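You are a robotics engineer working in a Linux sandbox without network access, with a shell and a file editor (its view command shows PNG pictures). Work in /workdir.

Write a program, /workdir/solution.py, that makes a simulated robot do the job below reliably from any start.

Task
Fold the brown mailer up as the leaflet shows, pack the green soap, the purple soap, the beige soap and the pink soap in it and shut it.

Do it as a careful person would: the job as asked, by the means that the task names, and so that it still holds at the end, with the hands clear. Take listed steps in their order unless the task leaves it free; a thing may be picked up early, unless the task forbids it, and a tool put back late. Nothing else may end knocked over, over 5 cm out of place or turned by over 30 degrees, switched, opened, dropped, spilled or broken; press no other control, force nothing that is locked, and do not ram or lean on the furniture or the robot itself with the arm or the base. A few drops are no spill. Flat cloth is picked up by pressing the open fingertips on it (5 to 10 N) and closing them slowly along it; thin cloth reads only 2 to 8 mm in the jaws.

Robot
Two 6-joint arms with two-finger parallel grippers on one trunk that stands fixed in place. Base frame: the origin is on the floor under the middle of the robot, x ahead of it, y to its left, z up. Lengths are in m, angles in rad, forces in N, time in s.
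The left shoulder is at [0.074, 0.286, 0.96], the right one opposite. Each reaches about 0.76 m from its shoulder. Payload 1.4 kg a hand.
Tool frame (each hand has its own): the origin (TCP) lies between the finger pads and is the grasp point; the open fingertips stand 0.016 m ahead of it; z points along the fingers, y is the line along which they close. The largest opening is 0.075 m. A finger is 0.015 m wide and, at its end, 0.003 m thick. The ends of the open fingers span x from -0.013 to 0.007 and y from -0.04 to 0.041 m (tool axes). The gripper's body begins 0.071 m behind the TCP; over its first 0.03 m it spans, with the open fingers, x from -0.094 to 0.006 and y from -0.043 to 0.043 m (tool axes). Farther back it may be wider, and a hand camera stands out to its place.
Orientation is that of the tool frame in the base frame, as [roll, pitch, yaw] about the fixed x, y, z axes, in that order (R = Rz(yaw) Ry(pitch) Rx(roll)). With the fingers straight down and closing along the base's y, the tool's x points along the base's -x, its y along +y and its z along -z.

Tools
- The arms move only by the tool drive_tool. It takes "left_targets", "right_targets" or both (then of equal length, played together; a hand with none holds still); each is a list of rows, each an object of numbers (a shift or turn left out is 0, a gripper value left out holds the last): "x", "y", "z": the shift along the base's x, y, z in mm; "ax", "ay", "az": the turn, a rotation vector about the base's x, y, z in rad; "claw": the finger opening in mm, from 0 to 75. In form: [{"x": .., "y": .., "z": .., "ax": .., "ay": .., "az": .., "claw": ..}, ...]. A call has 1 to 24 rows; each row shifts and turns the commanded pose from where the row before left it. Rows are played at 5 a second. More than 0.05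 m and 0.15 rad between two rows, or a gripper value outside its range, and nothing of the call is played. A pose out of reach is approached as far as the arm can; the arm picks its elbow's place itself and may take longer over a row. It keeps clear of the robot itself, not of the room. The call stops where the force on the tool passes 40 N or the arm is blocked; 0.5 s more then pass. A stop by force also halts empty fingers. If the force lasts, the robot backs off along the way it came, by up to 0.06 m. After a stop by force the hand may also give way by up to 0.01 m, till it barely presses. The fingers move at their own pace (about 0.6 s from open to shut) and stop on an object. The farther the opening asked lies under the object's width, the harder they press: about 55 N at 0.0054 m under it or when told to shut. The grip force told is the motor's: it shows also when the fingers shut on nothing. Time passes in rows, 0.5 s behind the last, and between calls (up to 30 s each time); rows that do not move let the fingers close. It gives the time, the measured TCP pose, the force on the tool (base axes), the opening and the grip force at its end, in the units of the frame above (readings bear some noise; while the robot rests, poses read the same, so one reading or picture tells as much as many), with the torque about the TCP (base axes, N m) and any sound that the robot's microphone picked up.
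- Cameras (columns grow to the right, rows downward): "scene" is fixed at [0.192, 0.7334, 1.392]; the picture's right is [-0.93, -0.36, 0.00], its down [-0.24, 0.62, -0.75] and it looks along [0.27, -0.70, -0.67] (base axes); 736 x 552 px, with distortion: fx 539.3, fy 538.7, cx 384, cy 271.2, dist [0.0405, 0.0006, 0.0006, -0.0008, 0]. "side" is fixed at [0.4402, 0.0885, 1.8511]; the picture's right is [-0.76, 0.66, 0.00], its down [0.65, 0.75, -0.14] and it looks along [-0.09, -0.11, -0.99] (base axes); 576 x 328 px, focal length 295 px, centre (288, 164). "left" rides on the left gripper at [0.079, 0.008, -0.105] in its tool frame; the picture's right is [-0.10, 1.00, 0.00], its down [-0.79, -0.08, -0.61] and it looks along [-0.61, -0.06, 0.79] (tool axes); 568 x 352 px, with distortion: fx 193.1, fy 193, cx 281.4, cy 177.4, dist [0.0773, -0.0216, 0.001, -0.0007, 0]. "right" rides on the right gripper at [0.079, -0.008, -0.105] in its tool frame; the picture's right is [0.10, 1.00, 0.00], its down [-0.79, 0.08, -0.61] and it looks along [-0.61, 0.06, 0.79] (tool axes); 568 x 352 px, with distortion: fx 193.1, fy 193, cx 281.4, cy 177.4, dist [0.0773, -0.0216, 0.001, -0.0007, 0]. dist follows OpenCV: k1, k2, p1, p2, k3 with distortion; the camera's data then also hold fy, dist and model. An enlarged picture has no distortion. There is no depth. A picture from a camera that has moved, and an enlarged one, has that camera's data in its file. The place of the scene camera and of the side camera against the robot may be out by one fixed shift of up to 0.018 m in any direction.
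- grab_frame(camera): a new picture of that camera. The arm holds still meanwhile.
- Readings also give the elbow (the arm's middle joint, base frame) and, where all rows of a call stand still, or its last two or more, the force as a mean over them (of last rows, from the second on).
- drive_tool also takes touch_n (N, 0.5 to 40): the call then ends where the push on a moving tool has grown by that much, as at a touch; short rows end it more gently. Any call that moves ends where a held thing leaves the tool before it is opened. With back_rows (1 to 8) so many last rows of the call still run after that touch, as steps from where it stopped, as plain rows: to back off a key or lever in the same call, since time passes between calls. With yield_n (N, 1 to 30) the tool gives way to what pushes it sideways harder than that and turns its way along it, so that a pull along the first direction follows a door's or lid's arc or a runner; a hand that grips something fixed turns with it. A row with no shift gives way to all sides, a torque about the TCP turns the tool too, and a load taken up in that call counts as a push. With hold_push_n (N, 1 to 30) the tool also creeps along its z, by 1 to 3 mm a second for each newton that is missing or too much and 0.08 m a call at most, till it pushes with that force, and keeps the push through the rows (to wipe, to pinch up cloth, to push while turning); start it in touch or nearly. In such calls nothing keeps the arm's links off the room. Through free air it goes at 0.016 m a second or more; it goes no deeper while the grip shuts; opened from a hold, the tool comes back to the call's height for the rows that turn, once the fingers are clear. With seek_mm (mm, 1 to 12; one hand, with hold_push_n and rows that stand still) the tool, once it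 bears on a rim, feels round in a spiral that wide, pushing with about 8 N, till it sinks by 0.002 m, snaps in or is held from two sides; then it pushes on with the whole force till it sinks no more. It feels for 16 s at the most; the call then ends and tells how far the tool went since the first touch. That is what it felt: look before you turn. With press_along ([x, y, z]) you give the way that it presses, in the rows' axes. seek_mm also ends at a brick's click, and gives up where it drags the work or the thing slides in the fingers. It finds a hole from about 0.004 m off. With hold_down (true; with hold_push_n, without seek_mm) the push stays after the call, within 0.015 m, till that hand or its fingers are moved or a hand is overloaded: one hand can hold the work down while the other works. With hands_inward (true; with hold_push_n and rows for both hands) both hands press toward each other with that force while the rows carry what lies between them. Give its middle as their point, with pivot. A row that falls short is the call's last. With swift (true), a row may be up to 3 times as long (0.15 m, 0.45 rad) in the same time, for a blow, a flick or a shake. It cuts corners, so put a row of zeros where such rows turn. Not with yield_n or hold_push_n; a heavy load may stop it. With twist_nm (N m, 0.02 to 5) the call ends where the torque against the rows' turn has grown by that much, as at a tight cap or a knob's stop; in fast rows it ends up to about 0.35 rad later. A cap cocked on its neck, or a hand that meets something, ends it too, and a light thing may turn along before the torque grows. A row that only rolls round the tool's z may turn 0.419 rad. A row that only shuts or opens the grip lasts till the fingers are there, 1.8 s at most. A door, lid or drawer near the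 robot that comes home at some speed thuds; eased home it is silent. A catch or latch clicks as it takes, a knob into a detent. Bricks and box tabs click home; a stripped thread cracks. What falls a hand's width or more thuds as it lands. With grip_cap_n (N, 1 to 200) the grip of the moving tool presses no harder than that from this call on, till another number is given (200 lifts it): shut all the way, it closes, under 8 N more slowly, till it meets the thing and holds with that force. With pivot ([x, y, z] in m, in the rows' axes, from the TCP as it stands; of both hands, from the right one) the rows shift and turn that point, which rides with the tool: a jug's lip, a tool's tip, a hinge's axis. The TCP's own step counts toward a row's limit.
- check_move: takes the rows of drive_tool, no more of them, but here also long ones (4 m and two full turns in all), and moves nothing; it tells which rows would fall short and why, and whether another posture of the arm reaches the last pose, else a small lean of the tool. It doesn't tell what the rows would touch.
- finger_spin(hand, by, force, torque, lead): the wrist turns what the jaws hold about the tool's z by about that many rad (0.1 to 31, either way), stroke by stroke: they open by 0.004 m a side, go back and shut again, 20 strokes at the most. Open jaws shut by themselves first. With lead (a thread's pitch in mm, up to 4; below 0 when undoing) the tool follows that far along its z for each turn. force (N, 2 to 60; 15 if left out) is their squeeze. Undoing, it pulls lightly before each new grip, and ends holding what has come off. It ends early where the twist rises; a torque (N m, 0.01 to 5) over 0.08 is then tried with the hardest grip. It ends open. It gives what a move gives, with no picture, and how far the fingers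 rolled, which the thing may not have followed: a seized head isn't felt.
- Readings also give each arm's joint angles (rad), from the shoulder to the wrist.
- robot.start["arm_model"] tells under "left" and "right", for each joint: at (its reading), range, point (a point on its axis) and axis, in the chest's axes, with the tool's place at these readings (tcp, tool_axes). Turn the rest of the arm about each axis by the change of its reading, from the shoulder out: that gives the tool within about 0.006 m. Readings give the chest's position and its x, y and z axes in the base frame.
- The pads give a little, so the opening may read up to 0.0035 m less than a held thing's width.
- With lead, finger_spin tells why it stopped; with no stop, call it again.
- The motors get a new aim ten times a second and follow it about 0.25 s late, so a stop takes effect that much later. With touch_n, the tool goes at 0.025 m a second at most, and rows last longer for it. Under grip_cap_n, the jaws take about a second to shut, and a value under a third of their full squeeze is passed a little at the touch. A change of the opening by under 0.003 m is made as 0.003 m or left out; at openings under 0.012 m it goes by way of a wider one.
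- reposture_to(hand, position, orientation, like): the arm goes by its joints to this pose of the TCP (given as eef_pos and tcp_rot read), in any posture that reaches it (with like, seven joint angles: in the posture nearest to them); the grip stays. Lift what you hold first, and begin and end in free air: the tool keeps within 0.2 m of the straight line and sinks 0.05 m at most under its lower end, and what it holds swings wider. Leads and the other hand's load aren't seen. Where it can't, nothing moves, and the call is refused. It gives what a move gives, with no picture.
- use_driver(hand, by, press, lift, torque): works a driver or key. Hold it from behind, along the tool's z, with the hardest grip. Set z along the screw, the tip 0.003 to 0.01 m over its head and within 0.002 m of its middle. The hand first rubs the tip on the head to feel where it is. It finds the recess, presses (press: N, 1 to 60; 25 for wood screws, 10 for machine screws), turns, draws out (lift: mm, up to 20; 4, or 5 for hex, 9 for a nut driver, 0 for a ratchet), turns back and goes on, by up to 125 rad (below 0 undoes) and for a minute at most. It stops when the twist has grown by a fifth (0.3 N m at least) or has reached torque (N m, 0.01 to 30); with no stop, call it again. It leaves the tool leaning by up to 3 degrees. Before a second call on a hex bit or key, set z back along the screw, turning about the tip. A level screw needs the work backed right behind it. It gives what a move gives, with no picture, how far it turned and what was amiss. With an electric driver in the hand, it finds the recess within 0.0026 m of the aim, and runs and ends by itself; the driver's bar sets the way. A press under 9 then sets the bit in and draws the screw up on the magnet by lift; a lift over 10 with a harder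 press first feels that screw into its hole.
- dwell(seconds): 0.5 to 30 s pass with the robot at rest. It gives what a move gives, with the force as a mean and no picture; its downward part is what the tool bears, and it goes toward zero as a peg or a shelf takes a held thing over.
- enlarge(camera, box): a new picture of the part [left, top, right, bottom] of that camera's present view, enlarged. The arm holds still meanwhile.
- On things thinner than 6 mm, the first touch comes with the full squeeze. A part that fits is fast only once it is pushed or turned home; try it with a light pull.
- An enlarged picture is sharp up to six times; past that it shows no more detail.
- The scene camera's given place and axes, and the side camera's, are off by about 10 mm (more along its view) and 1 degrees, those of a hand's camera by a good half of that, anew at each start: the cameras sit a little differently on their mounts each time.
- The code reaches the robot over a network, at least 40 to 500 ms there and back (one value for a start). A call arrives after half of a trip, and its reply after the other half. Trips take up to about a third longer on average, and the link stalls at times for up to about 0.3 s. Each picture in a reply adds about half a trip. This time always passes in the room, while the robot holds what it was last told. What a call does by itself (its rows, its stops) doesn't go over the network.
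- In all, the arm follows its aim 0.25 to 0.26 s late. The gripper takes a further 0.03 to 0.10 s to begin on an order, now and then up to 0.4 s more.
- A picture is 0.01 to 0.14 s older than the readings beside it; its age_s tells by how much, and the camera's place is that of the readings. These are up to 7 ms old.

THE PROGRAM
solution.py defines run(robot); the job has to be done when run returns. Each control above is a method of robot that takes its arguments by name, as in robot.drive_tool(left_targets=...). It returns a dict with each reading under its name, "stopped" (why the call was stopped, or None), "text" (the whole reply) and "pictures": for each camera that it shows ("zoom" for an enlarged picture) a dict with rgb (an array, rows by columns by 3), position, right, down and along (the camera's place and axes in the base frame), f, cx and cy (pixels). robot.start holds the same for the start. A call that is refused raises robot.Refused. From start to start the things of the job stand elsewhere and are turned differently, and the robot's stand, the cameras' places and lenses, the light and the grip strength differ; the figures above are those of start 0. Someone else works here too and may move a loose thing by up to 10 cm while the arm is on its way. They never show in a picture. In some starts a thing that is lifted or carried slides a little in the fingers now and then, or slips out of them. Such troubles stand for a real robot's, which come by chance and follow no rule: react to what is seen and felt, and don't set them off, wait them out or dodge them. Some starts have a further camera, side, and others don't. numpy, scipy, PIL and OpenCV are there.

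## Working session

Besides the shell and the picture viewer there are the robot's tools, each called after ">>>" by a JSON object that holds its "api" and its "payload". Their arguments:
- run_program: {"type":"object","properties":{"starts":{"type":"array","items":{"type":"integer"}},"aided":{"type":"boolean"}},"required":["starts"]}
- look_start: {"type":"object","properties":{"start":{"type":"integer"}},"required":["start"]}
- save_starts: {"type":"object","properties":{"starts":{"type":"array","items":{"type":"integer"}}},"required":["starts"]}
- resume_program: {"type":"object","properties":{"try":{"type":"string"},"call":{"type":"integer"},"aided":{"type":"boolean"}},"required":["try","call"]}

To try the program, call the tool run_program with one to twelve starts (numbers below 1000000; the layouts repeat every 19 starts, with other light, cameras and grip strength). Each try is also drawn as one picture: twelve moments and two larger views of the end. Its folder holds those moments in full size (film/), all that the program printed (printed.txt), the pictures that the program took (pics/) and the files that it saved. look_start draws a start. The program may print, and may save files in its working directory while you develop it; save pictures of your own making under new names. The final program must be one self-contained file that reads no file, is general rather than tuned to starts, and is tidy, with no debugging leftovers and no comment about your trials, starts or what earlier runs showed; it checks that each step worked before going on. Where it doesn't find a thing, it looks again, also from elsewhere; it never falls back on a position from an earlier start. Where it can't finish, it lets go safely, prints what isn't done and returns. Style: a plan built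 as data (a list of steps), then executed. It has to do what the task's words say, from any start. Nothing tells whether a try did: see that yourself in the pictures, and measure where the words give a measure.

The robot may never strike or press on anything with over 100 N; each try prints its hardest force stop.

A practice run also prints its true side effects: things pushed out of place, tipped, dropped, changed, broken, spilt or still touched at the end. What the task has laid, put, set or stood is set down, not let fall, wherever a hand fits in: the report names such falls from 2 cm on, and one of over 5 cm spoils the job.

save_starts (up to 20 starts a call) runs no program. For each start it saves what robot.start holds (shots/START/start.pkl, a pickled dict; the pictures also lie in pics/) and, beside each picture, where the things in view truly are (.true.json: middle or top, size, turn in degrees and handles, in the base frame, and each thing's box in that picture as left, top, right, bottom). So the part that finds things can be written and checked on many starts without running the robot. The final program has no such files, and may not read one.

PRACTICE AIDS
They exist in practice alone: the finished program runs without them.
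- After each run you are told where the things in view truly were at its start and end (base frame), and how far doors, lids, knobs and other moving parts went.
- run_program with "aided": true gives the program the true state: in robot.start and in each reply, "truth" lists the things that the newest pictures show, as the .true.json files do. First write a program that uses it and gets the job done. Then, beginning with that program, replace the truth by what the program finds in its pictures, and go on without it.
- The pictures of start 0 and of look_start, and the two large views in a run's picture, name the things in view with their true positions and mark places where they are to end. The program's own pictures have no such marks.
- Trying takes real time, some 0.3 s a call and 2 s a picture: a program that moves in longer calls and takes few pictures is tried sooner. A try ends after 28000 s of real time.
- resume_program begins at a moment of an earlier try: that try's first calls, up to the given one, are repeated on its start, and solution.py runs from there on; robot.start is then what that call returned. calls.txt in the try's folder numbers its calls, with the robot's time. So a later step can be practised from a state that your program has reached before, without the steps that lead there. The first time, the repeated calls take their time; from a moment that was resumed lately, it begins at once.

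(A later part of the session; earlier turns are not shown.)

```bash
cd /workdir; cat dev/place.py dev/pack.py
```

```text
# ---------------------------------------------------------------- where the work is done

OVERVIEWS = [((0.31, 0.2, 1.0), 5), ((0.36, 0.14, 1.03), 20), ((0.3, 0.33, 1.01), 8), ((0.4, 0.25, 1.0), 12)]
STRIDE = np.array([0.02, 0.02, 10 * DEG])
STRIDES = np.argwhere(np.ones((21, 35, 25))) - (10, 17, 12)
CAUTIONS = (1, 0.5)
SLIDING_ROOM, FETCHING, TABLE_FRICTION = 18 * MM, 2.5, 0.35


class Worker(Folder):
    """Finds the things, and takes the mailer to where the hands can do each job."""

    def overview(self, place, tilt):
        for arm in self.arms.values():
            goal = frame(rot(-EY * tilt * DEG) @ axes(-EZ, -EX), np.multiply(place, [1, SIDE_OF[arm.hand], 1]))
            self.move(arm, goal, pace=0.03, claws=WATCH_OPENING)
        return [self.sight(arm) for arm in self.arms.values()]

    def calibrate(self):
        """Find where each hand's camera sits, from how it sees the fingers."""
        self.restart()
        for arm in self.arms.values():
            for x, y, z in ((0.4, 0.24, 0.93), (0.34, 0.3, 0.9), (0.35, 0.15, 0.92)):
                self.move(arm, frame(axes(-EZ, -EX), (x, y * SIDE_OF[arm.hand], z)), pace=0.03)
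                shots = []
                for opening in (0.075, 0.05, 0.025):
                    self.set_claw(arm, opening)
                    shots.append((self.shoot(arm), arm.opening))
                arm.mount, share = find_mount(MOUNTS[arm.hand], shots)
                if share > 0.6:
                    break
            else:
                raise Trouble(f"the {arm.hand} camera doesn't show its fingers")

    def explore(self):
        """Find the blank, the table's edge in front of it, the leaflet and the tray."""
        self.calibrate()
        for place, tilt in OVERVIEWS:
            near = self.overview(place, tilt)
            (_, *self.tracker.place[:]), k = max((find_blank(sight), k) for k, sight in enumerate(near))
            if self.tracker.update([near[k]]):
                self.tracker.update([self.sight(self.watch_mailer(near[1 - k].arm, VIEWPOINTS[0]))])
                far = self.overview((0.47, 0.2, 0.98), 28)
                self.tray, self.edge = find_tray(near + far), self.mailer_cloud()[:, 0].min()
                if self.tray.any():
                    self.fixed = np.vstack([find_leaflet(far, self.edge), rim_of(self.tray) + 8 * MM * EZ])
                    return
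        raise Trouble("the blank or the tray is nowhere to be seen")

    def room_at(self, places):
        """How far the mailer would be from other things, the trunk and the table's edge at these places."""
        motions = frame(rot(places[:, 2:] * EZ), places * [1, 1, 0] + (TABLE + MM) * EZ).astype(np.float32)
        rim = apply(inv(self.tracker.box()), self.mailer_cloud()[:len(BLANK.points):4])
        gaps = cKDTree(self.things).query(MAP[:, :, None] + np.outer(np.arange(9) * 0.02, EZ), distance_upper_bound=0.1)[0]
        covered = self.tray | (cKDTree(self.fixed[self.fixed[:, 2] > TABLE + 0.01, :2]).query(MAP[..., :2])[0] < 6 * MM)
        gaps[..., 0] = np.minimum(gaps[..., 0], MAP_CELL * (ndimage.distance_transform_edt(~covered) - ndimage.distance_transform_edt(covered)))
        room = apply(motions, BLANK.outline[0])[..., 0].min(1) - self.edge + SLIDING_ROOM
        for points in apply(motions, rim).swapaxes(0, 1):
            cells = np.clip(np.round((points - MAP[0, 0]) / (MAP_CELL, MAP_CELL, 0.02)), 0, np.array(gaps.shape) - 1).astype(int)
            room = np.minimum.reduce([room, gaps[tuple(cells.T)], trunk_gap(points)])
        return room

    def handles(self):
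        """The grips by which the mailer can be carried."""
        if self.angle("front wall") > 60:
            return FRONT_GRIPS
        return [grip for side in SIDES for grip in EAR_GRIPS[side] if self.angle(f"{side} back ear") > 60]

    def sites(self, station):
        """Ways along which the mailer can be slid, to ever less handy places; the empty way leaves it where it is."""
        cells = STRIDES if self.handles() else STRIDES[STRIDES[:, 2] == 0]
        room, strides = self.room_at(self.tracker.place + cells * STRIDE), norm(cells)
        cells = cells[room >= np.minimum(room[strides == 0] + MM * (strides - 2), SLIDING_ROOM)]
        places, here, tree = self.tracker.place + cells * STRIDE, norm(cells).argmin(), cKDTree(cells)
        far, came = dijkstra(tree.sparse_distance_matrix(tree, 1.8, output_type="coo_matrix"), indices=here, return_predecessors=True)
        cost = 0.2 * far + FETCHING * (far > 0) + (0 if station is None else norm((places - station) / STRIDE))
        for _ in range(40):
            way = [cost.argmin()]
            if cost[way[0]] == np.inf:
                return
            cost[(norm(cells - cells[way[0]]) < 1.9) & ((far > 0) | (way[0] == here))] = np.inf
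            while way[0] != here:
                way.insert(0, came[way[0]])
            yield places[way[1:]]

    def site_for(self, jobs, station):
        """The way to the handiest place at which one of the jobs can be done, and how it is done there."""
        here = self.tracker.place.copy()
        for self.caution, places in itertools.product(CAUTIONS, self.sites(station)):
            self.tracker.place[:] = [here, *places][-1]
            way = next(filter(None, map(self.plan, filter(None, (make() for make in jobs)))), None)
            self.tracker.place[:] = here
            if way:
                return places, way
        raise OutOfReach("the hands can't get at it")

    def carrying(self, hold, places):
        """A hold on the mailer that goes on to take it through these places."""
        motions = [on_table(*place) @ inv(self.tracker.box()) for place in places]

        def course(turns):
            poses, merit = hold.course(turns)
            return [*poses, *(motion @ poses[-1] for motion in motions)], merit
        return hold._replace(course=course, scenes=hold.scenes + [NOTHING] * len(places), openings=hold.openings + hold.openings[-1:] * len(places))

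    def carry(self, places):
        """Slide the mailer along the places, as far as one hand can take it."""
        def perform(work):
            hold.perform(work)
            arm, motions = work.arm, np.array([on_table(*place) for place in places[:count]]) @ inv(self.tracker.box())
            poses = np.array([arm.aim, *(motions @ arm.aim)])
            drags = TABLE_FRICTION * work.stroke.press * unit(np.diff(apply(poses, TIP), axis=0))
            self.move(arm, poses, arm.force + np.vstack([drags[:1], drags]), settle=3, within=4 * MM)
            self.probe(arm, f'carried miss{arm.miss() / MM}')
            self.tracker.place[:] = places[count - 1] + arm.miss() * [1, 1, 0]
            self.expect(self.tracker.folds, [], 6 * MM)
        for hold in filter(None, (self.handles() and self.grip(self.handles(), 3), self.press(BASE_PRESSES[:3], 9))):
            for count in range(len(places), 0, -1):
                if way := self.plan(Job([self.carrying(stroke, places[:count]) for stroke in hold.strokes], perform, hold.bends)):
                    return self.do(way)
        raise OutOfReach("no hand can move the mailer")

    def work(self, station, *jobs):
        """Do the first of the jobs that can be done, near the station; the mailer is slid there first."""
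        for carried in range(7):
            places, way = self.site_for(jobs, station if carried < 4 else None)
            if not len(places):
                return self.do(way)
            self.carry(places)
            self.survey()
        raise Trouble("the mailer doesn't come to where it is wanted")

    def fold(self, station, *jobs):
        """Do one of the jobs and see what came of it; a mailer that has tipped onto its lid is righted instead."""
        self.work(station, *((self.righting, lambda: self.back_wall("back wall")) if self.tracker.folds[BASE] else jobs))
        self.survey()


# ---------------------------------------------------------------- packing

class Slot(NamedTuple):
    """A soap's place in the mailer, where the fingertips lie on it (mm), and the leans that keep the hand off the lid."""

    place: tuple
    tips: tuple
    leans: tuple


class Load(NamedTuple):
    """A soap in a hand; its poses are turned so that the fingers close along their x."""

    name: str
    turn: float
    held: np.ndarray
    origin: np.ndarray
    goal: np.ndarray    # where it is to lie, if not in the mailer


SLOTS = dict(zip(SOAP_TINTS, [Slot((x, 26, 11), (0, -11, 0), (39, 42)) for x in (-32, 32)]
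                 + [Slot((x, -22, 11), (0, -1, -2), (18, 21, 15)) for x in (-32, 32)]))
SOAP_GRIP, SOAP_ROOM, SOAP_SQUEEZE, SOAP_LET_GO = 20, 14 * MM, 8 * MM, 6 * MM
SOAP_VIEWPOINTS = np.array([(0.3, 0, -0.9), (0.4, 0.6, -0.7), (0.4, -0.6, -0.7), (0.75, 0, -0.65)])


def span(turn):
    return np.abs(rot(EZ * turn) @ SOAP)[0]


class Packer(Worker):
    """The ways in which the hands find the soaps and put them in the mailer."""

    def note_soaps(self, sight, name):
        """Take this soap's place from the picture, and those of the others on the tray that aren't known yet."""
        taken = np.vstack([NOTHING, *(apply(self.tracker.box(), np.array(SLOTS[each].place) * MM) for each in self.packed)])
        self.soaps[name] = pose = find_soap(sight, name, self.soaps[name], taken)
        if pose is not None and np.all(np.abs(apply(inv(self.tracker.box()), pose[:3, 3])[:2]) < (0.055, 0.04)):
            if name in self.lifted:
                self.packed.add(name)
            else:
                self.soaps[name] = None
        for other in (other for other, known in self.soaps.items() if known is None and other != name):
            pose = find_soap(sight, other, None, taken)
            if pose is not None and norm(MAP[self.tray] - pose[:3, 3]).min() < 0.03:
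                self.soaps[other] = pose

    def seek(self, name):
        """Look for the soap where it was last, then on the tray, in the mailer and between the two."""
        box, tray, last = self.tracker.box(), MAP[self.tray].mean(0), self.soaps[name]
        for way in SOAP_VIEWPOINTS:
            for target in ([] if last is None else [last[:3, 3]]) + [tray, box[:3, 3], (tray + box[:3, 3]) / 2]:
                inside = norm(target - box[:3, 3]) < 0.07
                sight = self.sight(self.watch(list(self.arms.values()), target, way + inside * (0.6 * box[:3, 1] - EZ), 0.24))
                self.tracker.update([sight])
                self.note_soaps(sight, name)
                if self.soaps[name] is not None:
                    return
        raise Trouble(f"the {name} is nowhere to be seen")

    def putting(self, name, goal, held):
        """Tool poses that take the soap, so held, from above its goal down onto it."""
        if goal is None:
            x, y, z = SLOTS[name].place
            way = self.tracker.box() @ frame(p=np.array([(x, -25, 80), (x, y - 6, z + 22), (x, y - 5, z + 4), (x, y, z)]) * MM)
        else:
            way = shifted(goal, np.outer([60, 22, 4, 0], EZ) * MM)
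        return [pose @ inv(held) for pose in way]

    def moving(self, name, turn, tips, leans, goal=None, origin=None):
        """The stroke that takes the soap, with the fingertips at this place on it, and sets it down."""
        def course(turns):
            local = frame(turns, np.array(tips) * MM - turns @ TIP)
            taken = (self.soaps[name] if origin is None else origin) @ frame(rot(EZ * turn)) @ local
            return [shifted(taken, 0.055 * EZ), taken, *self.putting(name, goal, inv(local))], -turns[..., 2, 2]
        turns = np.array([rot(EX * lean * DEG) @ axes(-EZ, -EY) for lean in leans])
        scenes = [self.mailer_cloud()] * 3 + [NOTHING] * 3
        return Stroke(course, turns, scenes, [span(turn) + SOAP_ROOM] * 2 + [span(turn)] * 4, (name, turn, goal), takes=self.soaps[name][:3, 3])

    def packing(self, name):
        """Pick the soap up, in a grip that also suits its place in the mailer."""
        return Job([self.moving(name, turn, *SLOTS[name][1:]) for turn in (0, np.pi)], self.take)

    def shifting(self, name):
        """Pick the soap up, to lay it where it is or on a free part of the tray, turned so that it can be packed from there."""
        others = [pose[:3, 3] for each, pose in self.soaps.items() if pose is not None and each != name] + [NOTHING[0]]
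        free = without(MAP[ndimage.binary_erosion(self.tray, iterations=8)] * [1, 1, 0] + ON_TRAY * EZ, others, 0.07)
        arm, goals = self.arms["right" if MAP[self.tray][:, 1].mean() < 0.1 else "left"], []
        for place in [*free[np.argsort(norm(free - SHOULDER[arm.hand] - 0.39 * EX))[:1]], self.soaps[name][:3, 3]]:
            outward = np.arctan2(*(place - SHOULDER[arm.hand])[1::-1]) - np.pi / 2
            for aside in range(-60, 61, 15):
                goal = frame(rot(EZ * (outward + aside * DEG)), place)
                if again := self.best(arm, [self.moving(name, 0, *SLOTS[name][1:], goal, goal)]):
                    goals.append((again.score, goal))
        goals = [goal for _, goal in sorted(goals, key=lambda each: -each[0])]
        return Job([self.moving(name, turn * DEG, (0, 0, -2), range(0, 49, 6), goal @ frame(rot(EZ * (turn + end) * DEG)))
                    for goal in goals[:4] for turn in (0, 90, 180, 270) for end in (0, 180)], self.take)

    def take(self, work):
        arm, (name, turn, goal) = work.arm, work.stroke.about
        self.travel(arm, work.poses()[0], span(turn) + SOAP_ROOM)
        for _ in range(3):
            self.soaps[name], _ = fit_soap(self.sight(arm), name, self.soaps[name], NEARBY)
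            if self.soaps[name] is None:
                raise Trouble(f"the {name} isn't where it was")
            off = norm(work.poses()[0][:3, 3] - arm.aim[:3, 3])
            self.move(arm, work.poses()[0], settle=1, within=2 * MM)
            if off < 8 * MM:
                break
        taken, origin, arm.lead = work.poses()[1], self.soaps[name] @ frame(rot(EZ * turn)), np.zeros(3)
        self.move(arm, shifted(taken, 0.022 * EZ), pace=0.01, settle=1, within=2 * MM)
        self.move(arm, taken, pace=0.008, settle=1)
        self.probe(arm, f'at soap miss{arm.miss() / MM}')
        for _ in range(2):
            self.set_claw(arm, span(turn) - SOAP_SQUEEZE, grip_cap_n=SOAP_GRIP)
        self.soaps[name] = None
        if abs(arm.opening + MM - span(turn)) > 4 * MM:
            self.set_claw(arm, span(turn) + SOAP_ROOM)
            raise Trouble(f"the fingers missed the {name}")
        arm.load = Load(name, turn, inv(taken) @ origin, origin, goal)
        self.lifted.add(name)
        self.leave(arm, shifted(taken, 0.07 * EZ))

    def put(self, arm):
        """Carry the held soap to its goal and set it down; if it comes to lie on something, draw it off that."""
        name, turn, held, _, goal = arm.load
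        self.travel(arm, self.putting(name, goal, held)[0], arm.claw)
        if goal is None:
            self.look(arm)
        poses = np.array(self.putting(name, goal, held))
        self.move(arm, poses[0], settle=1, within=2 * MM)
        self.move(arm, poses[1], pace=0.01, settle=2, within=2 * MM)
        if arm.opening < span(turn) - 5 * MM:
            arm.load = None
            self.move(arm, poses[0])
            raise Trouble(f"the {name} has slipped out")
        self.move(arm, poses[2], pace=0.005)
        if arm.miss()[2] > 9 * MM:
            self.move(arm, shifted(poses[1:3], -7 * MM * self.tracker.box()[:3, 1]), pace=0.005)
        self.move(arm, poses[3], -3 * EZ, pace=0.005)
        self.probe(arm, f'put miss{arm.miss() / MM}')
        if arm.miss()[2] > 13 * MM:
            self.move(arm, poses[1::-1])
            raise Trouble(f"something is in the way of the {name}")
        self.set_claw(arm, span(turn) + SOAP_LET_GO)
        arm.load, self.soaps[name] = None, poses[-1] @ held @ frame(rot(-EZ * turn))
        self.move(arm, poses[1::-1])
        self.tracker.doubt(3 * MM)

    def pack(self, station, name):
        """Take the soap a step on its way into the mailer, and see where it lies then."""
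        if not any(arm.load for arm in self.arms.values()):
            if self.soaps[name] is None:
                return self.seek(name)
            try:
                self.work(station, lambda: self.packing(name))
            except OutOfReach:
                self.work(None, lambda: self.shifting(name))
        self.put(next(arm for arm in self.arms.values() if arm.load))
        self.seek(name)

    def recover(self):
        if self.tray is not None:
            self.survey()

    def retire(self):
        """Set down what is still held, and take the hands away."""
        for arm in self.arms.values():
            with contextlib.suppress(Trouble, self.robot.Refused):
                self.let_go()
                if arm.load:
                    arm.load = arm.load._replace(goal=arm.load.origin)
                    self.put(arm)
                self.park(arm)
```

```bash
cd /workdir; cat dev/debug.py dev/fake.py dev/build.py dev/step.sh dev/dry.py dev/dryall.sh dev/ed.py
```

```text
# ================================================================ DEV ONLY
import pickle, base64, zlib, time, traceback, copy, builtins
from PIL import Image
np.set_printoptions(suppress=True, linewidth=200, precision=1)
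class DBG: first = 0; fresh = {}; calls = 0; truth = {}; time = 0; folds = {}; place = None; cams = {}; grip = {}; probes = 1; notes = 0; states = 0; brief = ''; step = 0; stop = 99
LOG = open('log.txt', 'w', buffering=1)
def print(*a): builtins.print(*a, file=LOG)
def short(n): return ''.join(w[0] for w in n.split()) + {'wall top': 'T', 'wing': 'g', 'lid': 'id'}.get(n.split(' ', 1)[-1], '')
_call = Driver.call
def call(self, tool, **kw):
    r = _call(self, tool, **kw); DBG.calls += 1; DBG.time = r.get('time', DBG.time)
    for t in r.get('truth') or []:
        DBG.truth[t['name']] = t
    if tool != 'grab_frame': DBG.fresh = {}
    DBG.fresh.update({t['name'][13:].replace('lid wing', 'wing'): t['now'] for t in r.get('truth') or [] if 'now' in t})
    for k, v in r.items():
        if tool != 'check_move' and ((k == 'stopped' and v) or any(w in k for w in ('reach', 'sound', 'hear', 'short', 'micro'))): print(f'   !! c{DBG.calls} {k[:11]}: {str(v)[:110]}')
    DBG.reply = r; DBG.grip.update({h: r[h + '_grasp_force'] for h in HANDS if h + '_grasp_force' in r})
    if r.get('stopped'): print('   ', [(h[0], apply(a.pose(), TIP) / MM, r[h + '_ft_force']) for h, a in self.arms.items()])
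    for h, a in self.arms.items():
        if tool == 'drive_tool' and h + '_targets' in kw and norm(r[h + '_ft_force']) > 30: print(f'   ! c{DBG.calls} {h} ft', r[h + '_ft_force'], 'mine', a.effort())
    return r
Driver.call = call
def snapshot(b):
    t = b.tracker
    return copy.deepcopy(dict(arms={h: dict(a.__dict__, load=a.load and tuple(a.load)) for h, a in b.arms.items()}, tracker={k: v for k, v in t.__dict__.items() if k != 'arms'}))
def restore(b, s):
    for h, a in b.arms.items():
        a.bent = a.card_tint = a.load = a.lead = a.anchor = None; a.__dict__.update({k: v for k, v in copy.deepcopy(s['arms'][h]).items() if k != 'holds'})
        if a.load: a.load = Load(*a.load)
    b.tracker.locked = np.zeros(17, bool); b.tracker.rivals = []; b.tracker.__dict__.update(copy.deepcopy(s['tracker'])); b.tracker.adopt(b.tracker.state)
_shoot = Bench.shoot
def shoot(self, arm):
    v = _shoot(self, arm); r = DBG.reply
    pickle.dump(dict(pic={k: x for k, x in r['pictures'][arm.hand].items() if k != 'rgb'}, rgb=cv2.imencode('.png', r['pictures'][arm.hand]['rgb'])[1], hand=arm.hand, state=snapshot(self), truth=r.get('truth'), r={k: x for k, x in r.items() if k not in ('pictures', 'truth')}), open(f'c{DBG.calls:04d}_{arm.hand}.pkl', 'wb'))
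    return v
Bench.shoot = shoot
def folds_text(b):
    o = ''
    for i, n in enumerate(BLANK.names):
        a, t = b.tracker.folds[i] / DEG, DBG.fresh.get(n)
        if (abs(a - DBG.folds.get(n, (0, 0))[0]) > 2.5 or (t is not None and abs(t - DBG.folds.get(n, (0, 0))[1]) > 2.5)):
            o += f' {short(n)}={a:.0f}' + (f'({t:.0f})' if t is not None else ''); DBG.folds[n] = (a, t if t is not None else a)
    m = DBG.truth.get('brown mailer')
    p = (round(m['centre'][0] * 1e3), round(m['centre'][1] * 1e3), round(m['centre'][2] * 1e3) - 741, round(m['yaw']), m['tilt']) if m else tuple(np.round(b.tracker.place * [1e3, 1e3, 1 / DEG]).astype(int).tolist())
    if DBG.place is None or np.abs(np.subtract(p, DBG.place)).max() > 2:
        o += ' M' + str(p).replace(' ', ''); DBG.place = p
    return o
_update = Tracker.update
def update(self, sights, creases=None, least=0.7):
    arm = sights[-1].arm
    if creases is not None: pickle.dump(creases, open(f'g{DBG.calls:04d}.pkl', 'wb'))
    p0 = apply(inv(self.box()) @ arm.pose(), TIP); q = _update(self, sights, creases, least); p1 = apply(inv(self.box()) @ arm.pose(), TIP)
    print(f'  c{DBG.calls} ' + ('survey' if creases is not None else f'look {arm.hand[0]}') + f' {self.share:.2f} d{norm(p1 - p0) / MM:.1f}' + folds_text(DBG.bench))
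    return q
Tracker.update = update
def describe(b, c):
    R = b.tracker.box()[:3, :3].T @ c.poses()[0][:3, :3]
    return f'{c.arm.hand[0]} s{c.score:.1f} z{np.round(R[:, 2] * 10).astype(int)} x{np.round(R[:, 0] * 10).astype(int)}'
_do = Bench.do
def do(self, way):
    name = (way.job.strokes[0].course if 'side_job' in way.job.perform.__qualname__ else way.job.perform).__qualname__.split('.')[1]; DBG.brief += name[0]
    print(f'  c{DBG.calls} {name} at{np.round(self.tracker.place * [1e3, 1e3, 1 / DEG]).astype(int)}', describe(self, way.work), '| hold ' + describe(self, way.hold) if way.hold else '')
    return _do(self, way)
Bench.do = do
def probe(b, arm, tag=''):
    if DBG.probes: b.shoot(arm)
    T = inv(b.tracker.box()) @ arm.pose()
    print(f'  c{DBG.calls} . {tag} tip{apply(T, TIP) / MM} w{arm.opening / MM:.1f} g{DBG.grip.get(arm.hand, 0):.0f} F{np.round(b.tracker.box()[:3, :3].T @ arm.effort()).astype(int)}' + folds_text(b))
Bench.probe = probe
def note(b, arm, tag):
    if DBG.notes: print(f'  c{DBG.calls} : {tag}')
Bench.note = note
def zoom(b, tag, cam='scene', half=0.16, p=None):
    if cam not in DBG.cams: DBG.cams[cam] = b.call('grab_frame', camera=cam)['pictures'][cam]
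    c = DBG.cams[cam]; d = (b.tracker.box()[:3, 3] + [0, 0, 0.05] if p is None else p) - c['position']; z = d @ c['along']
    u = c['cx'] + c['f'] * d @ c['right'] / z; v = c['cy'] + c['f'] * d @ c['down'] / z; H, W = c['rgb'].shape[:2]; h = half * c['f'] / z; w = h * W / H
    r = b.call('enlarge', camera=cam, box=[int(max(0, u - w)), int(max(0, v - h)), int(min(W, u + w)), int(min(H, v + h))])
    Image.fromarray(r['pictures']['zoom']['rgb']).save(f'z{DBG.calls:04d}_{tag}.png'); print(f'  c{DBG.calls} zoom {tag}' + folds_text(b))
def save_state(b, k):
    s = snapshot(b)
    s['bench'] = {n: v for n, v in b.__dict__.items() if n not in ('robot', 'arms', 'tracker')}
    s['calls'] = DBG.calls; s['step'] = k
    pickle.dump(s, open(f'state{DBG.states:02d}.pkl', 'wb')); DBG.states += 1
def run(robot):
    t0 = time.time(); first = 0
    if STATES:
        def off(st):
            arms = pickle.loads(zlib.decompress(base64.b64decode(st)))['arms']
            return min([norm((a['reading'] @ a['told_mount'])[:3, 3] - robot.start['pictures'][h]['position']) for h, a in arms.items() if h in robot.start.get('pictures', {})] + [norm(a['reading'][:3, 3] - robot.start[h + '_eef_pos']) for h, a in arms.items() if h + '_eef_pos' in robot.start])
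        STATE = min(STATES.values(), key=off)
        b = Packer.__new__(Packer); b.robot = robot; b.heard = []; b.arms = {h: Arm.__new__(Arm) for h in HANDS}; b.tracker = Tracker.__new__(Tracker); b.tracker.arms = b.arms
        b.caution = 1; b.lifted = set(SOAP_TINTS); b.squeezed = None; b.swung = set(); b.tried = {h: [] for h in HANDS}; b.fixed, b.tray, b.soaps, b.packed, b.clicks, b.edge = NOTHING, None, dict.fromkeys(SOAP_TINTS), set(), dict.fromkeys(SIDES, 0), 0.2
        s = pickle.loads(zlib.decompress(base64.b64decode(STATE))); restore(b, s); b.__dict__.update(s['bench']); first = DBG.first or s['step']; DBG.calls = s['calls']
    else: b = Packer(robot)
    DBG.bench = b; ok = True
    for t in robot.start.get('truth') or []: DBG.truth[t['name']] = t
    try:
        for k, step in list(enumerate(PLAN))[first:DBG.stop]:
            def act(b):
                print(f'== {k} s{DBG.states} c{DBG.calls} t{DBG.time:.0f} real{time.time() - t0:.0f} cpu{time.process_time():.0f}', step.what); save_state(b, k)
                try: step.act(b)
                except Exception: DBG.brief += '!'; raise
            DBG.brief += f' {k}'
            ok = carry_out(b, step._replace(act=act))
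            if not ok: break
        print(f'== {k + bool(ok)} s{DBG.states} c{DBG.calls} end'); save_state(b, k + bool(ok))
        if DBG.stop == 99: b.retire()
    except Exception:
        ok = False; print(traceback.format_exc()); DBG.brief += ' CRASH ' + traceback.format_exc().splitlines()[-1][:100]
    builtins.print('OK' if ok else 'FAIL', f't{DBG.time:.0f} real{time.time() - t0:.0f}', DBG.brief)
# offline dry run: perfect arms, folds follow the first guess
import sys,os,time; sys.path.insert(0,'/workdir/dev'); os.environ.setdefault('MODS','kin cam blank body arm track table bench skills place pack plan')
from lib import *
import copy,json,traceback
np.set_printoptions(precision=1)
def truth(s):
    t={}
    for f in glob.glob(f'/workdir/shots/{s}/**/*.true.json',recursive=True): t.update({x['name']:x for x in json.load(open(f))['things']})
    return t
class R:
    class Refused(Exception): pass
class Fake(Packer):
    quiet=False; robot=R; log=''
    def play(self,arm,orders,claws,**o):
        arm.order=orders[-1]; arm.claw=float(np.clip(np.ravel(claws)[-1],0,0.075)); arm.opening=max(arm.claw,0.0017)+0.007*(o.get('grip_cap_n')==SOAP_GRIP or bool(arm.load))+0.004*(abs(arm.claw-0.003)<1e-6)
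        q=arm.solve(arm.aim); arm.q=q-arm.give(q,arm.order); arm.reading=chain(arm.hand,arm.q)[0]
        self.rows=getattr(self,'rows',0)+len(orders)+5; self.heard=['click']*2
    def call(self,*a,**k): return {}
    def probe(self,*a): pass
    note=probe
    def look(self,arm): return self.sight(arm)
    def sight(self,arm):
        class S: hidden=np.zeros(1)
        return S
    def note_soaps(self,sight,name):
        if self.soaps[name] is None:
            for n in SOAP_TINTS: self.soaps[n]=frame(rot(EZ*self.true[n]['yaw']*DEG),self.true[n]['centre'])
        if np.all(np.abs(apply(inv(self.tracker.box()),self.soaps[name][:3,3])[:2])<(0.055,0.04)): self.packed.add(name)
    def expect(self,folds,creases,slid=0):
        folds=folds.copy(); wings=[]
        for c in creases:
            if c in [LID] and self.tracker.folds[c]+0.1<folds[c]<80*DEG: folds[c]*=1.15
            if c==BACK and self.tracker.folds[c]+0.1<folds[c]<60*DEG: folds[c]-=5*DEG
        super().expect(folds,creases,slid)
    def do(self,way):
        c=way.work; nm=way.job.perform.__qualname__.split('.')[1]; self.log+=nm[0].upper() if c.arm.hand=='left' else nm[0]
        super().do(way)
        if 'carry' in way.job.perform.__qualname__: self.log+='(%d,%d,%d)'%tuple(np.round(self.tracker.place*[100,100,1/DEG]))
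        if self.tracker.folds[FRONT]>70*DEG: self.tracker.folds[FRONT]=max(self.tracker.folds[FRONT],85*DEG)
import lib; lib.fit_soap=lambda sight,name,pose,spread:(pose,1)
def fake(run,step,start=None):
    s=pickle.load(open(sorted(glob.glob(f'/workdir/runs/{run}'+('*' if start is None else f'_start{start}')))[0]+f'/state{step:02d}.pkl','rb'))
    b=Fake.__new__(Fake); b.heard=[]; b.arms={h:Arm.__new__(Arm) for h in HANDS}; b.tracker=Tracker.__new__(Tracker); b.tracker.arms=b.arms
    for h,a in b.arms.items():
        a.bent=a.load=a.lead=a.anchor=None; a.__dict__.update({k:v for k,v in s['arms'][h].items() if k!='holds'})
        if a.load: a.load=Load(*a.load)
    b.tracker.locked=np.zeros(17,bool); b.tracker.rivals=[]; b.tracker.update=lambda *a: True; b.tracker.__dict__.update(s['tracker']); b.tracker.adopt(b.tracker.state)
    b.caution=1; b.lifted=set(); b.squeezed=None; b.swung=set(); b.tried={h:[] for h in HANDS}; b.fixed,b.tray,b.soaps,b.packed,b.clicks,b.edge=NOTHING,None,dict.fromkeys(SOAP_TINTS),set(),dict.fromkeys(SIDES,0),0.2; b.__dict__.update(s['bench'])
    b.true=truth((start if start is not None else 11)%19); return b
def layout(s):
    b=fake('055',6); t=b.true=truth(s); m=t['brown mailer']; b.tracker.locked[:]=False; b.tracker.folds[:]=0; b.tracker.place[:]=*m['centre'][:2],m['yaw']*DEG
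    so=[t[n] for n in SOAP_TINTS]; mid=np.mean([s['centre'] for s in so],0); yaw=np.angle(np.mean([np.exp(1j*s['yaw']*DEG) for s in so]))
    b.tray=(np.abs((MAP-mid)@rot(EZ*yaw))[...,:2]<(0.088,0.083)).all(-1); c=b.mailer_cloud(); b.edge=c[:,0].min()
    leaf=pickle.load(open('/workdir/dev/leaflets.pkl','rb'))[s]
    b.fixed=np.vstack([leaf,rim_of(b.tray)+0.008*EZ])
    for h,a in b.arms.items(): a.aim=frame(axes(-EZ,-EX),(0.4,0.2*SIDE_OF[h],1.0)); b.play(a,[a.solve(a.aim)],0.07)
    return b
def once(act):
    def f(b):
        if b.stuck: raise Trouble('again')
        try: act(b)
        except OutOfReach: b.stuck=1; raise
    return f
Fake.stuck=0
def dry(b,first=1,last=99):
    import io,contextlib
    for k,step in list(enumerate(PLAN))[first:last]:
        b.log=''; t0=time.time(); o=io.StringIO()
        with contextlib.redirect_stdout(o): ok=carry_out(b,step._replace(act=once(step.act)))
        tr=set(l.split(': ')[-1] for l in o.getvalue().splitlines() if 'slid' not in l)
        print(f'{k}'+b.log+(f' ({time.time()-t0:.0f}s)' if time.time()-t0>20 else '')+(f' !{tr}' if tr else ''),end=' ',flush=True)
        if not ok: print('FAILED',step.what,b.tracker.place*[100,100,1/DEG]); return False
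    print('ok'); return True
def why(b,strokes,other=None):
    for st in strokes:
        poses,merit=st.course(st.turns); poses=np.array(poses); ok=np.nonzero(merit>-5)[0]
        if len(ok)>600: ok=ok[np.argsort(-merit[ok])[:600]]
        poses=poses[:,ok]; o=f'{getattr(st.about,"point",getattr(st.about,"tips",np.zeros(3)))[:2]/MM} n{len(ok)}'
        for arm in b.arms.values():
            free=leeway(arm.solve(poses)).min(0)>0.07
            tr=np.min([trunk_gap(apply(chain(arm.hand,arm.strained(arm.solve(p),st.press*(k>0)))[0],shape(o).hull)).min(1) for k,(p,o) in enumerate(zip(poses,st.openings))],0)>TRUNK_ROOM
            cl=np.array([clearance(arm,at,op,np.vstack([sc,b.things]+([] if other is None else [other]))) for at,op,sc in zip(poses,st.openings,st.scenes)])
            m=free&tr
            o+=f' | {arm.hand[0]} reach{free.sum()} +trunk{m.sum()} clear{(cl.min(0)>=1).sum()} best{cl.min(0).max():.1f} both{(m&(cl.min(0)>=1)).sum()}'+(f' {cl[:,m][:,cl[:,m].min(0).argmax()]}' if m.any() else '')
        print(o)
import sys,glob,pickle,base64,zlib,ast,os,re
# build.py exp.py [run state]...
mods=os.environ.get('MODS','kin cam blank body arm track table bench skills place pack plan').split()
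src=''.join(open(f'/workdir/dev/{m}.py').read() for m in mods)+open('/workdir/dev/debug.py').read()+'\n'+open(sys.argv[1]).read()
st={}
for run,k in zip(sys.argv[2::2],sys.argv[3::2]):
    d='/workdir/runs/'+run.replace('_','_start') if 'start' not in run else '/workdir/runs/'+run
    raw=open(f'{d}/state{int(k):02d}.pkl','rb').read(); call=pickle.loads(raw)['calls']
    t=[float(l.split()[1]) for l in open(d+'/calls.txt') if l.split()[0]==str(call)][0]
    st[t]=base64.b64encode(zlib.compress(raw)).decode()
    print('resume',os.path.basename(d),'call',call,'t',t)
src+=f'\nSTATES={st!r}\n'; ast.parse(src); open('/workdir/solution.py','w').write(src)
#!/bin/bash
# step.sh run_start step [notes]
f=/workdir/runs/${1%_*}_start${1#*_}/log.txt
awk -v k=$2 '/^==/{p=($2==k)} p' $f | { [ -n "$3" ] && cat || grep -v " : "; } | sed 's/  */ /g; s/\[ /[/g; s/ real[0-9]* cpu[0-9]*.*//' | cut -c1-190
exec(open('/workdir/dev/fake.py').read())
for s in map(int,sys.argv[1:]):
    print(f'L{s}: ',end=''); dry(layout(s))
#!/bin/bash
cd /workdir; export OMP_NUM_THREADS=1 OPENBLAS_NUM_THREADS=1; rm -f /tmp/dry_*.txt
echo "$@" | tr ' ' '\n' | xargs -P2 -I{} sh -c 'timeout 900 python3 dev/dry.py {} > /tmp/dry_{}.txt 2>&1'
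for s in "$@"; do cat /tmp/dry_$s.txt; done
def sub(f,*pairs):
    f='/workdir/dev/'+f; s=open(f).read()
    for a,b in zip(pairs[::2],pairs[1::2]):
        assert a in s,(f,a)
        s=s.replace(a,b)
    open(f,'w').write(s)
def between(f,a,b,new):
    f='/workdir/dev/'+f; s=open(f).read(); i=s.index(a); j=s.index(b,i+1) if b else len(s)
    open(f,'w').write(s[:i]+new+s[j:])
```

```bash
cd /workdir; sed -n 250,283p dev/skills.py; cat dev/body.py; dev/step.sh 085_33 8; dev/step.sh 085_33 9
```

```text
    def set_against(self, work):
        """Bring the pushing fingers up to their spot, or under it while the holding hand lifts the mailer."""
        arm, holder, spot = work.arm, self.other(work.arm), work.stroke.about
        frames = self.tracker.frames()
        _, out, normal = spot.rim(frames)
        if not spot.low(frames):
            return self.move(arm, shifted(work.poses()[1], -4 * MM * normal), pace=0.008, settle=3, within=1.5 * MM)
        held, push, lying = holder.aim, holder.force, spot.height(frames) < spot.lowest
        try:
            if lying:
                self.move(holder, [held, shifted(held, LIFT * EZ)], settle=1)
            self.move(arm, shifted(work.poses()[1], 0.018 * unit(out * [1, 1, 0]) + 4 * MM * EZ), pace=0.008, settle=2)
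            self.move(arm, work.poses()[1], pace=0.008, settle=1)
        finally:
            if lying:
                self.move(holder, [held, held], [0 * EZ, push])

    def bend(self, name, spots, angle, hold, setting=8):
        """Push the named crease to the angle, at one of the spots, and let it spring back against the hand."""
        crease, before, frames = BLANK.index[name], self.tracker.folds.copy(), self.tracker.frames()
        height, lever = spots[0].height(frames), norm(spots[0].lever(frames, crease))
        start = self.folded({name: (before[crease] + (height < spots[0].lowest) * (LIFTED_RIM - height) / lever) / DEG})
        keys = np.linspace(start, self.folded({name: angle}), 2 + int((angle - start[crease] / DEG) / 30))

        def perform(work):
            self.arrive(work)
            self.set_against(work)
            self.probe(work.arm, f'set miss{work.arm.miss() / MM}')
            arm, spot, rest = work.arm, work.stroke.about, set_by(before, keys[-1], setting)
            steps = 2 + int((keys[-1] - start)[crease] * lever / (6 * MM + 0.06 * spot.length))
            self.expect(rest, [crease])
            if self.push(work, crease, np.linspace(start, keys[-1], steps)[1:], before, again=2):
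                self.probe(arm, f'bent holder{self.other(arm).gave() / MM}')


# ---------------------------------------------------------------- the room that an arm takes up

GRID_START, GRID_END, CELL = np.array([-140, 0, -250]), np.array([160, 120, 62]), 2
PAD_Z, PAD_THICKNESS = np.array([-48, -12, 19]), np.array([22.5, 7.45, 1.97])
BALL = np.array([[x, y, z] for x in (-1, 0, 1) for y in (-1, 0, 1) for z in (-1, 0, 1) if x or y or z], float)
LINK_RADII = np.repeat([72, 57], [6, 3]) * MM


class Shape:
    """The hand at one opening (mm), as a grid of distances and as points on its skin."""

    def __init__(self, opening):
        x, y, z = np.ogrid[tuple(slice(a, b, CELL) for a, b in zip(GRID_START, GRID_END))]
        half, deep = opening / 2, (x >= -94) & (x <= 6)
        solid = ((x <= 6) & (x >= -5 - 0.92 * (16 - z)) & (z <= 16) & (z >= -56) & (y >= half - 1)
                 & (y <= half + np.interp(z, PAD_Z, PAD_THICKNESS)))
        solid |= deep & (z >= -80) & (z <= -48) & (y <= half + 33)
        solid |= deep & (z >= -94) & (z <= -70) & (y <= 44)
        solid |= (np.hypot(x + 44, y) <= 30) & (z <= -90) & (z >= -200)
        solid |= (x >= -94) & (x <= 80) & (np.hypot(y, z + 116) <= 18)
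        solid |= np.hypot(np.hypot(x - 87, y - 6), z + 120) <= 26
        gap = np.minimum(ndimage.distance_transform_edt(~solid) * CELL, 40) * MM
        wanted = np.clip(np.hypot(np.hypot(x, y - half), z - 16), 20, 80) * 0.1 * MM
        self.gap, self.share = gap.astype(np.float16), (gap / wanted).astype(np.float16)
        self.share[gap >= 40 * MM] = 5
        cells = np.argwhere(solid & ~ndimage.binary_erosion(solid))
        skin = (cells * CELL + GRID_START) * MM
        skin = np.vstack([skin, skin * [1, -1, 1]])
        self.skin = thinned(skin, 10 * MM)
        self.hull = thinned(skin[ConvexHull(skin).vertices], 4 * MM)
        self.hull_wanted = wanted[tuple(self.cells(self.hull).T)]
        self.behind_tips = self.hull[:, 2] < 0

    @staticmethod
    def cells(points):
        p = points * np.float32(1 / MM / CELL)
        p[..., 1] = np.abs(p[..., 1])
        return np.clip(p + np.float32(0.5 - GRID_START / CELL), 0, (GRID_END - GRID_START) // CELL - 1).astype(np.int16)


@functools.cache
def shape_at(opening):
    return Shape(opening)


def shape(opening):
    return shape_at(4 * round(opening / MM / 4))


def thinned(points, cell):
    return points[np.unique(np.round(points / cell), axis=0, return_index=True)[1]]


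def link_balls(hand, q):
    """The middles of balls that cover the arm from its elbow to its wrist."""
    _, p, ways = chain(hand, q)
    elbow, wrist, last = p[..., 2, :], p[..., 3, :], p[..., 4, :]
    along = [elbow + t * (wrist - elbow) for t in np.linspace(0, 1, 6)]
    motor = [wrist + t * (last - wrist) + ahead * ways[..., 4, :] for t, ahead in ((0.3, 0.04), (0.8, 0.06), (1, 0))]
    return np.stack(along + motor, -2)


def trunk_gap(p):
    bar = np.hypot(np.maximum(p[..., 0] - 0.15, 0), np.maximum(p[..., 2] - 0.855, 0))
    column = np.hypot(p[..., 0] - 0.06, np.abs(p[..., 1]) - 0.3) - 0.065
    return np.minimum(np.minimum(bar, column), p[..., 0] - 0.06)


def clearance(arm, poses, opening, cloud, working=True, floor=TABLE):
    """How clear the arm is of the cloud, the table and the trunk at each pose: in m or, for a working hand,
    as a multiple of a margin that dwindles toward the fingertips."""
    hand = shape(opening)
    grid, wanted, margin = (hand.share, hand.hull_wanted, 8 * MM) if working else (hand.gap, 1, 1)
    hull = apply(poses, hand.hull)
    height = np.where(hand.behind_tips | (not working), hull[..., 2] - floor, 1)
    least = (np.minimum(height, trunk_gap(hull)) / wanted).min(1)
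    balls = link_balls(arm.hand, arm.solve(poses))
    links = np.hstack([cKDTree(cloud).query(balls, distance_upper_bound=0.1)[0] - LINK_RADII, trunk_gap(balls[:, -3:]) - 0.038])
    least = np.minimum(least, links.min(1) / margin)
    for i in range(0, len(poses), 64):
        some = poses[i:i + 64]
        middle = some[:, :3, 3].mean(0)
        near = cloud[norm(cloud - middle) < 0.27 + norm(some[:, :3, 3] - middle).max()]
        cells = hand.cells(apply(inv(some).astype(np.float32), near))
        least[i:i + 64] = np.minimum(least[i:i + 64], grid[cells[..., 0], cells[..., 1], cells[..., 2]].min(1, initial=5))
    return least


def arm_cloud(arm, poses, openings):
    """Points on the arm's skin at these poses."""
    balls = link_balls(arm.hand, arm.solve(poses))[..., None, :] + LINK_RADII[:, None, None] * unit(BALL)
    hands = [apply(pose, shape(opening).skin) for pose, opening in zip(poses, np.broadcast_to(openings, len(poses)))]
    return thinned(np.vstack([*hands, balls.reshape(-1, 3)]), 10 * MM)


def route(arm, goal, opening, things, other):
    """Poses that take the hand to the goal through free air, found on ever denser, lazily checked road maps."""
    def between(a, b):
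        return np.linspace(a, b, 2 + int(norm((a - b) * reach) / 0.012))

    def free(qs):
        """Whether each posture is clear; near the way's ends, not much less clear than those will do."""
        allowed = (0.8 * at_ends - MM + 0.08 * norm((qs[:, None] - ends) * reach)).min(1)
        return gaps(qs) >= np.minimum(allowed, margin)

    def gaps(qs):
        at = arm.placed(qs)
        return np.minimum(clearance(arm, at, opening, things, False), 0.7 * clearance(arm, at, opening, other, False, 0))

    def scattered(count):
        shares = np.clip(random.uniform(-1, 2, (count, 1)) + random.normal(0, 0.2, (count, 6)), 0, 1)
        far = random.uniform(0.1, 1.5, (count, 1))
        poses = arm.placed(ends[0] + shares * (ends[1] - ends[0]) + random.normal(0, 0.12, (count, 6)) * far * (0, 0, 0, 1, 1, 1))
        return shifted(poses, far * (random.normal(0, 0.06, (count, 3)) + 0.07 * EZ - 0.03 * poses[:, :3, 2]))

    reach, random = np.array([0.45, 0.45, 0.4, 0.26, 0.19, 0.11]), np.random.default_rng(0)
    nodes = ends = np.array([arm.solve(arm.aim), arm.solve(goal)])
    at_ends = gaps(ends)
    exits = np.vstack([shifted(backed(arm.placed(ends), back), up * EZ) for back in (0, 0.04, 0.09) for up in (0, 0.05, 0.12) if back or up])
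    for count, longest, margin in ((0, 9, 0.022), (200, 9, 0.022), (500, 0.35, 0.02), (900, 0.24, 0.016), (0, 9, 0.012), (1500, 0.18, 0.012)):
        qs = arm.solve(scattered(count) if count else exits)
        qs = qs[leeway(qs) > 0.05]
        nodes = np.vstack([nodes if count else ends, qs[free(qs)]])
        tree = cKDTree(nodes * reach)
        cost = tree.sparse_distance_matrix(tree, longest, output_type="coo_matrix").tocsr()
        cost.data += 0.03
        clear = {}
        for _ in range(max(60, count // 3)):
            far, came = dijkstra(cost, indices=1, return_predecessors=True)
            if far[0] > 50:
                break
            way = [0]
            while way[-1] != 1:
                way.append(came[way[-1]])
            for a, b in zip(way, way[1:]):
                if (a, b) not in clear:
                    clear[a, b] = clear[b, a] = free(between(nodes[a], nodes[b])).all()
                if not clear[a, b]:
                    cost[a, b] = cost[b, a] = 100
            if all(clear[leg] for leg in zip(way, way[1:])):
                return list(arm.placed(np.vstack([between(nodes[a], nodes[b])[1:] for a, b in zip(way, way[1:])])))
    raise Trouble(f"no free way for the {arm.hand} hand")
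== 8 s13 c410 t739
 c410 bend at[328 134 -43] r s2.8 z[-5 5 -7] x[-5 -8 -3] | hold l s1.6 z[-2 1 -10] x[-10 0 2]
 c413 look l 0.82 d1.3
 c421 look r 0.89 d1.3
 c431 . set miss[0.7 -1.3 -0.9] tip[187.6 -25.8 6.4] w0.0 g36 F[0 2 0] row=0(9) rwtT=0(5) riw=0(5) M(330,137,0,-43,0)
 c447 . bent holder[1. -0.3 -0. ] tip[89.7 -28. 40.3] w0.0 g36 F[-1 0 -1] rfe=83(88) row=51(-0) rwtT=0(87)
 c460 survey 0.86 d1.5 rfe=83(65) row=19
== 8 s14 c460 t820
 c460 carry at[328 134 -43] r s3.1 z[-1 1 -10] x[-10 0 1] 
 c462 look r 0.80 d0.4 row=19(-0) rwtT=0(58)
 c470 . carried miss[2.9 -2.1 -0.6] tip[99. -39.7 28. ] w2.0 g51 F[2 1 -3] M(412,95,0,-62,0)
 c477 survey 0.90 d2.4
 c477 bend at[411 90 -63] r s3.1 z[-7 3 -7] x[-4 -9 0] | hold l s3.0 z[2 1 -10] x[-10 0 -2]
 c480 look l 0.94 d1.7
 c488 look r 0.65 d0.4
 c499 . set miss[1. 0.4 1.2] tip[186.4 -23.8 7.7] w0.0 g39 F[-2 3 0] M(409,95,0,-63,0)
 c514 . bent holder[-4.6 -0.7 -0. ] tip[88.5 -30.2 44.3] w0.0 g39 F[-2 2 -2] rfe=83(84) row=51(0) rwtT=0(120) riw=0(9)
 c528 survey 0.92 d5.9 bw=42 rfe=83(65) row=18(-0) rwtT=0(58) riw=0(3) M(409,92,0,-63,0)
== 8 s15 c528 t923
 c528 bend at[408 89 -63] r s2.6 z[-5 2 -8] x[-6 -7 2] | hold l s2.8 z[6 1 -8] x[-8 1 -6]
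 c531 look l 0.73 d1.9
 c538 look r 0.46 d0.4
 c549 . set miss[1.2 0.7 0.3] tip[190.8 -23.2 4.9] w0.0 g37 F[-1 2 -2] M(405,95,0,-63,0)
 c564 . bent holder[-4.7 1.5 -0. ] tip[89.3 -24.1 46. ] w0.0 g38 F[-2 3 -2] rfe=83(80) row=51(3) rwtT=0(124) riw=0(10)
 c578 survey 0.92 d7.5 rfe=83(49) row=18(0) rwtT=0(58) riw=0(3) M(403,91,0,-63,0)
== 8 s16 c578 t1000
 c578 bend at[402 87 -64] r s2.6 z[-7 3 -7] x[-1 -10 -3] | hold l s2.9 z[-1 1 -10] x[-10 0 1]
 c582 look l 0.92 d1.1
 c590 look r 0.67 d0.5
 c601 . set miss[1.2 -0.5 -0. ] tip[187.9 -24. 5.7] w0.0 g40 F[-1 1 -1]
 c616 . bent holder[-0.2 0.8 -0. ] tip[88.8 -31.4 41.8] w0.0 g39 F[-2 0 -1] rfe=83(84) row=51(0) rwtT=0(87) riw=0(5)
 c630 survey 0.91 d1.2 rfe=83(48) row=18(-0) rwtT=0(58) riw=0(3)
== 8 s17 c630 t1084
 c630 bend at[402 88 -63] r s2.2 z[-5 2 -8] x[-4 -9 0] | hold l s2.5 z[4 1 -9] x[-9 0 -4]
 c634 look l 0.79 d0.8
 c642 look r 0.67 d0.2
 c653 . set miss[-0.6 1.4 0.7] tip[188. -24.7 6.3] w0.0 g39 F[-1 2 -1] M(399,92,0,-63,0)
 c668 . bent holder[-2.5 2. -0. ] tip[87.4 -27.5 43.3] w0.0 g39 F[-2 1 -1] rfe=83(86) row=51(1) rwtT=0(80)
 c682 survey 0.91 d5.3 rfe=82(65) row=18(-0) rwtT=0(58)
== 8 s18 c682 end
```

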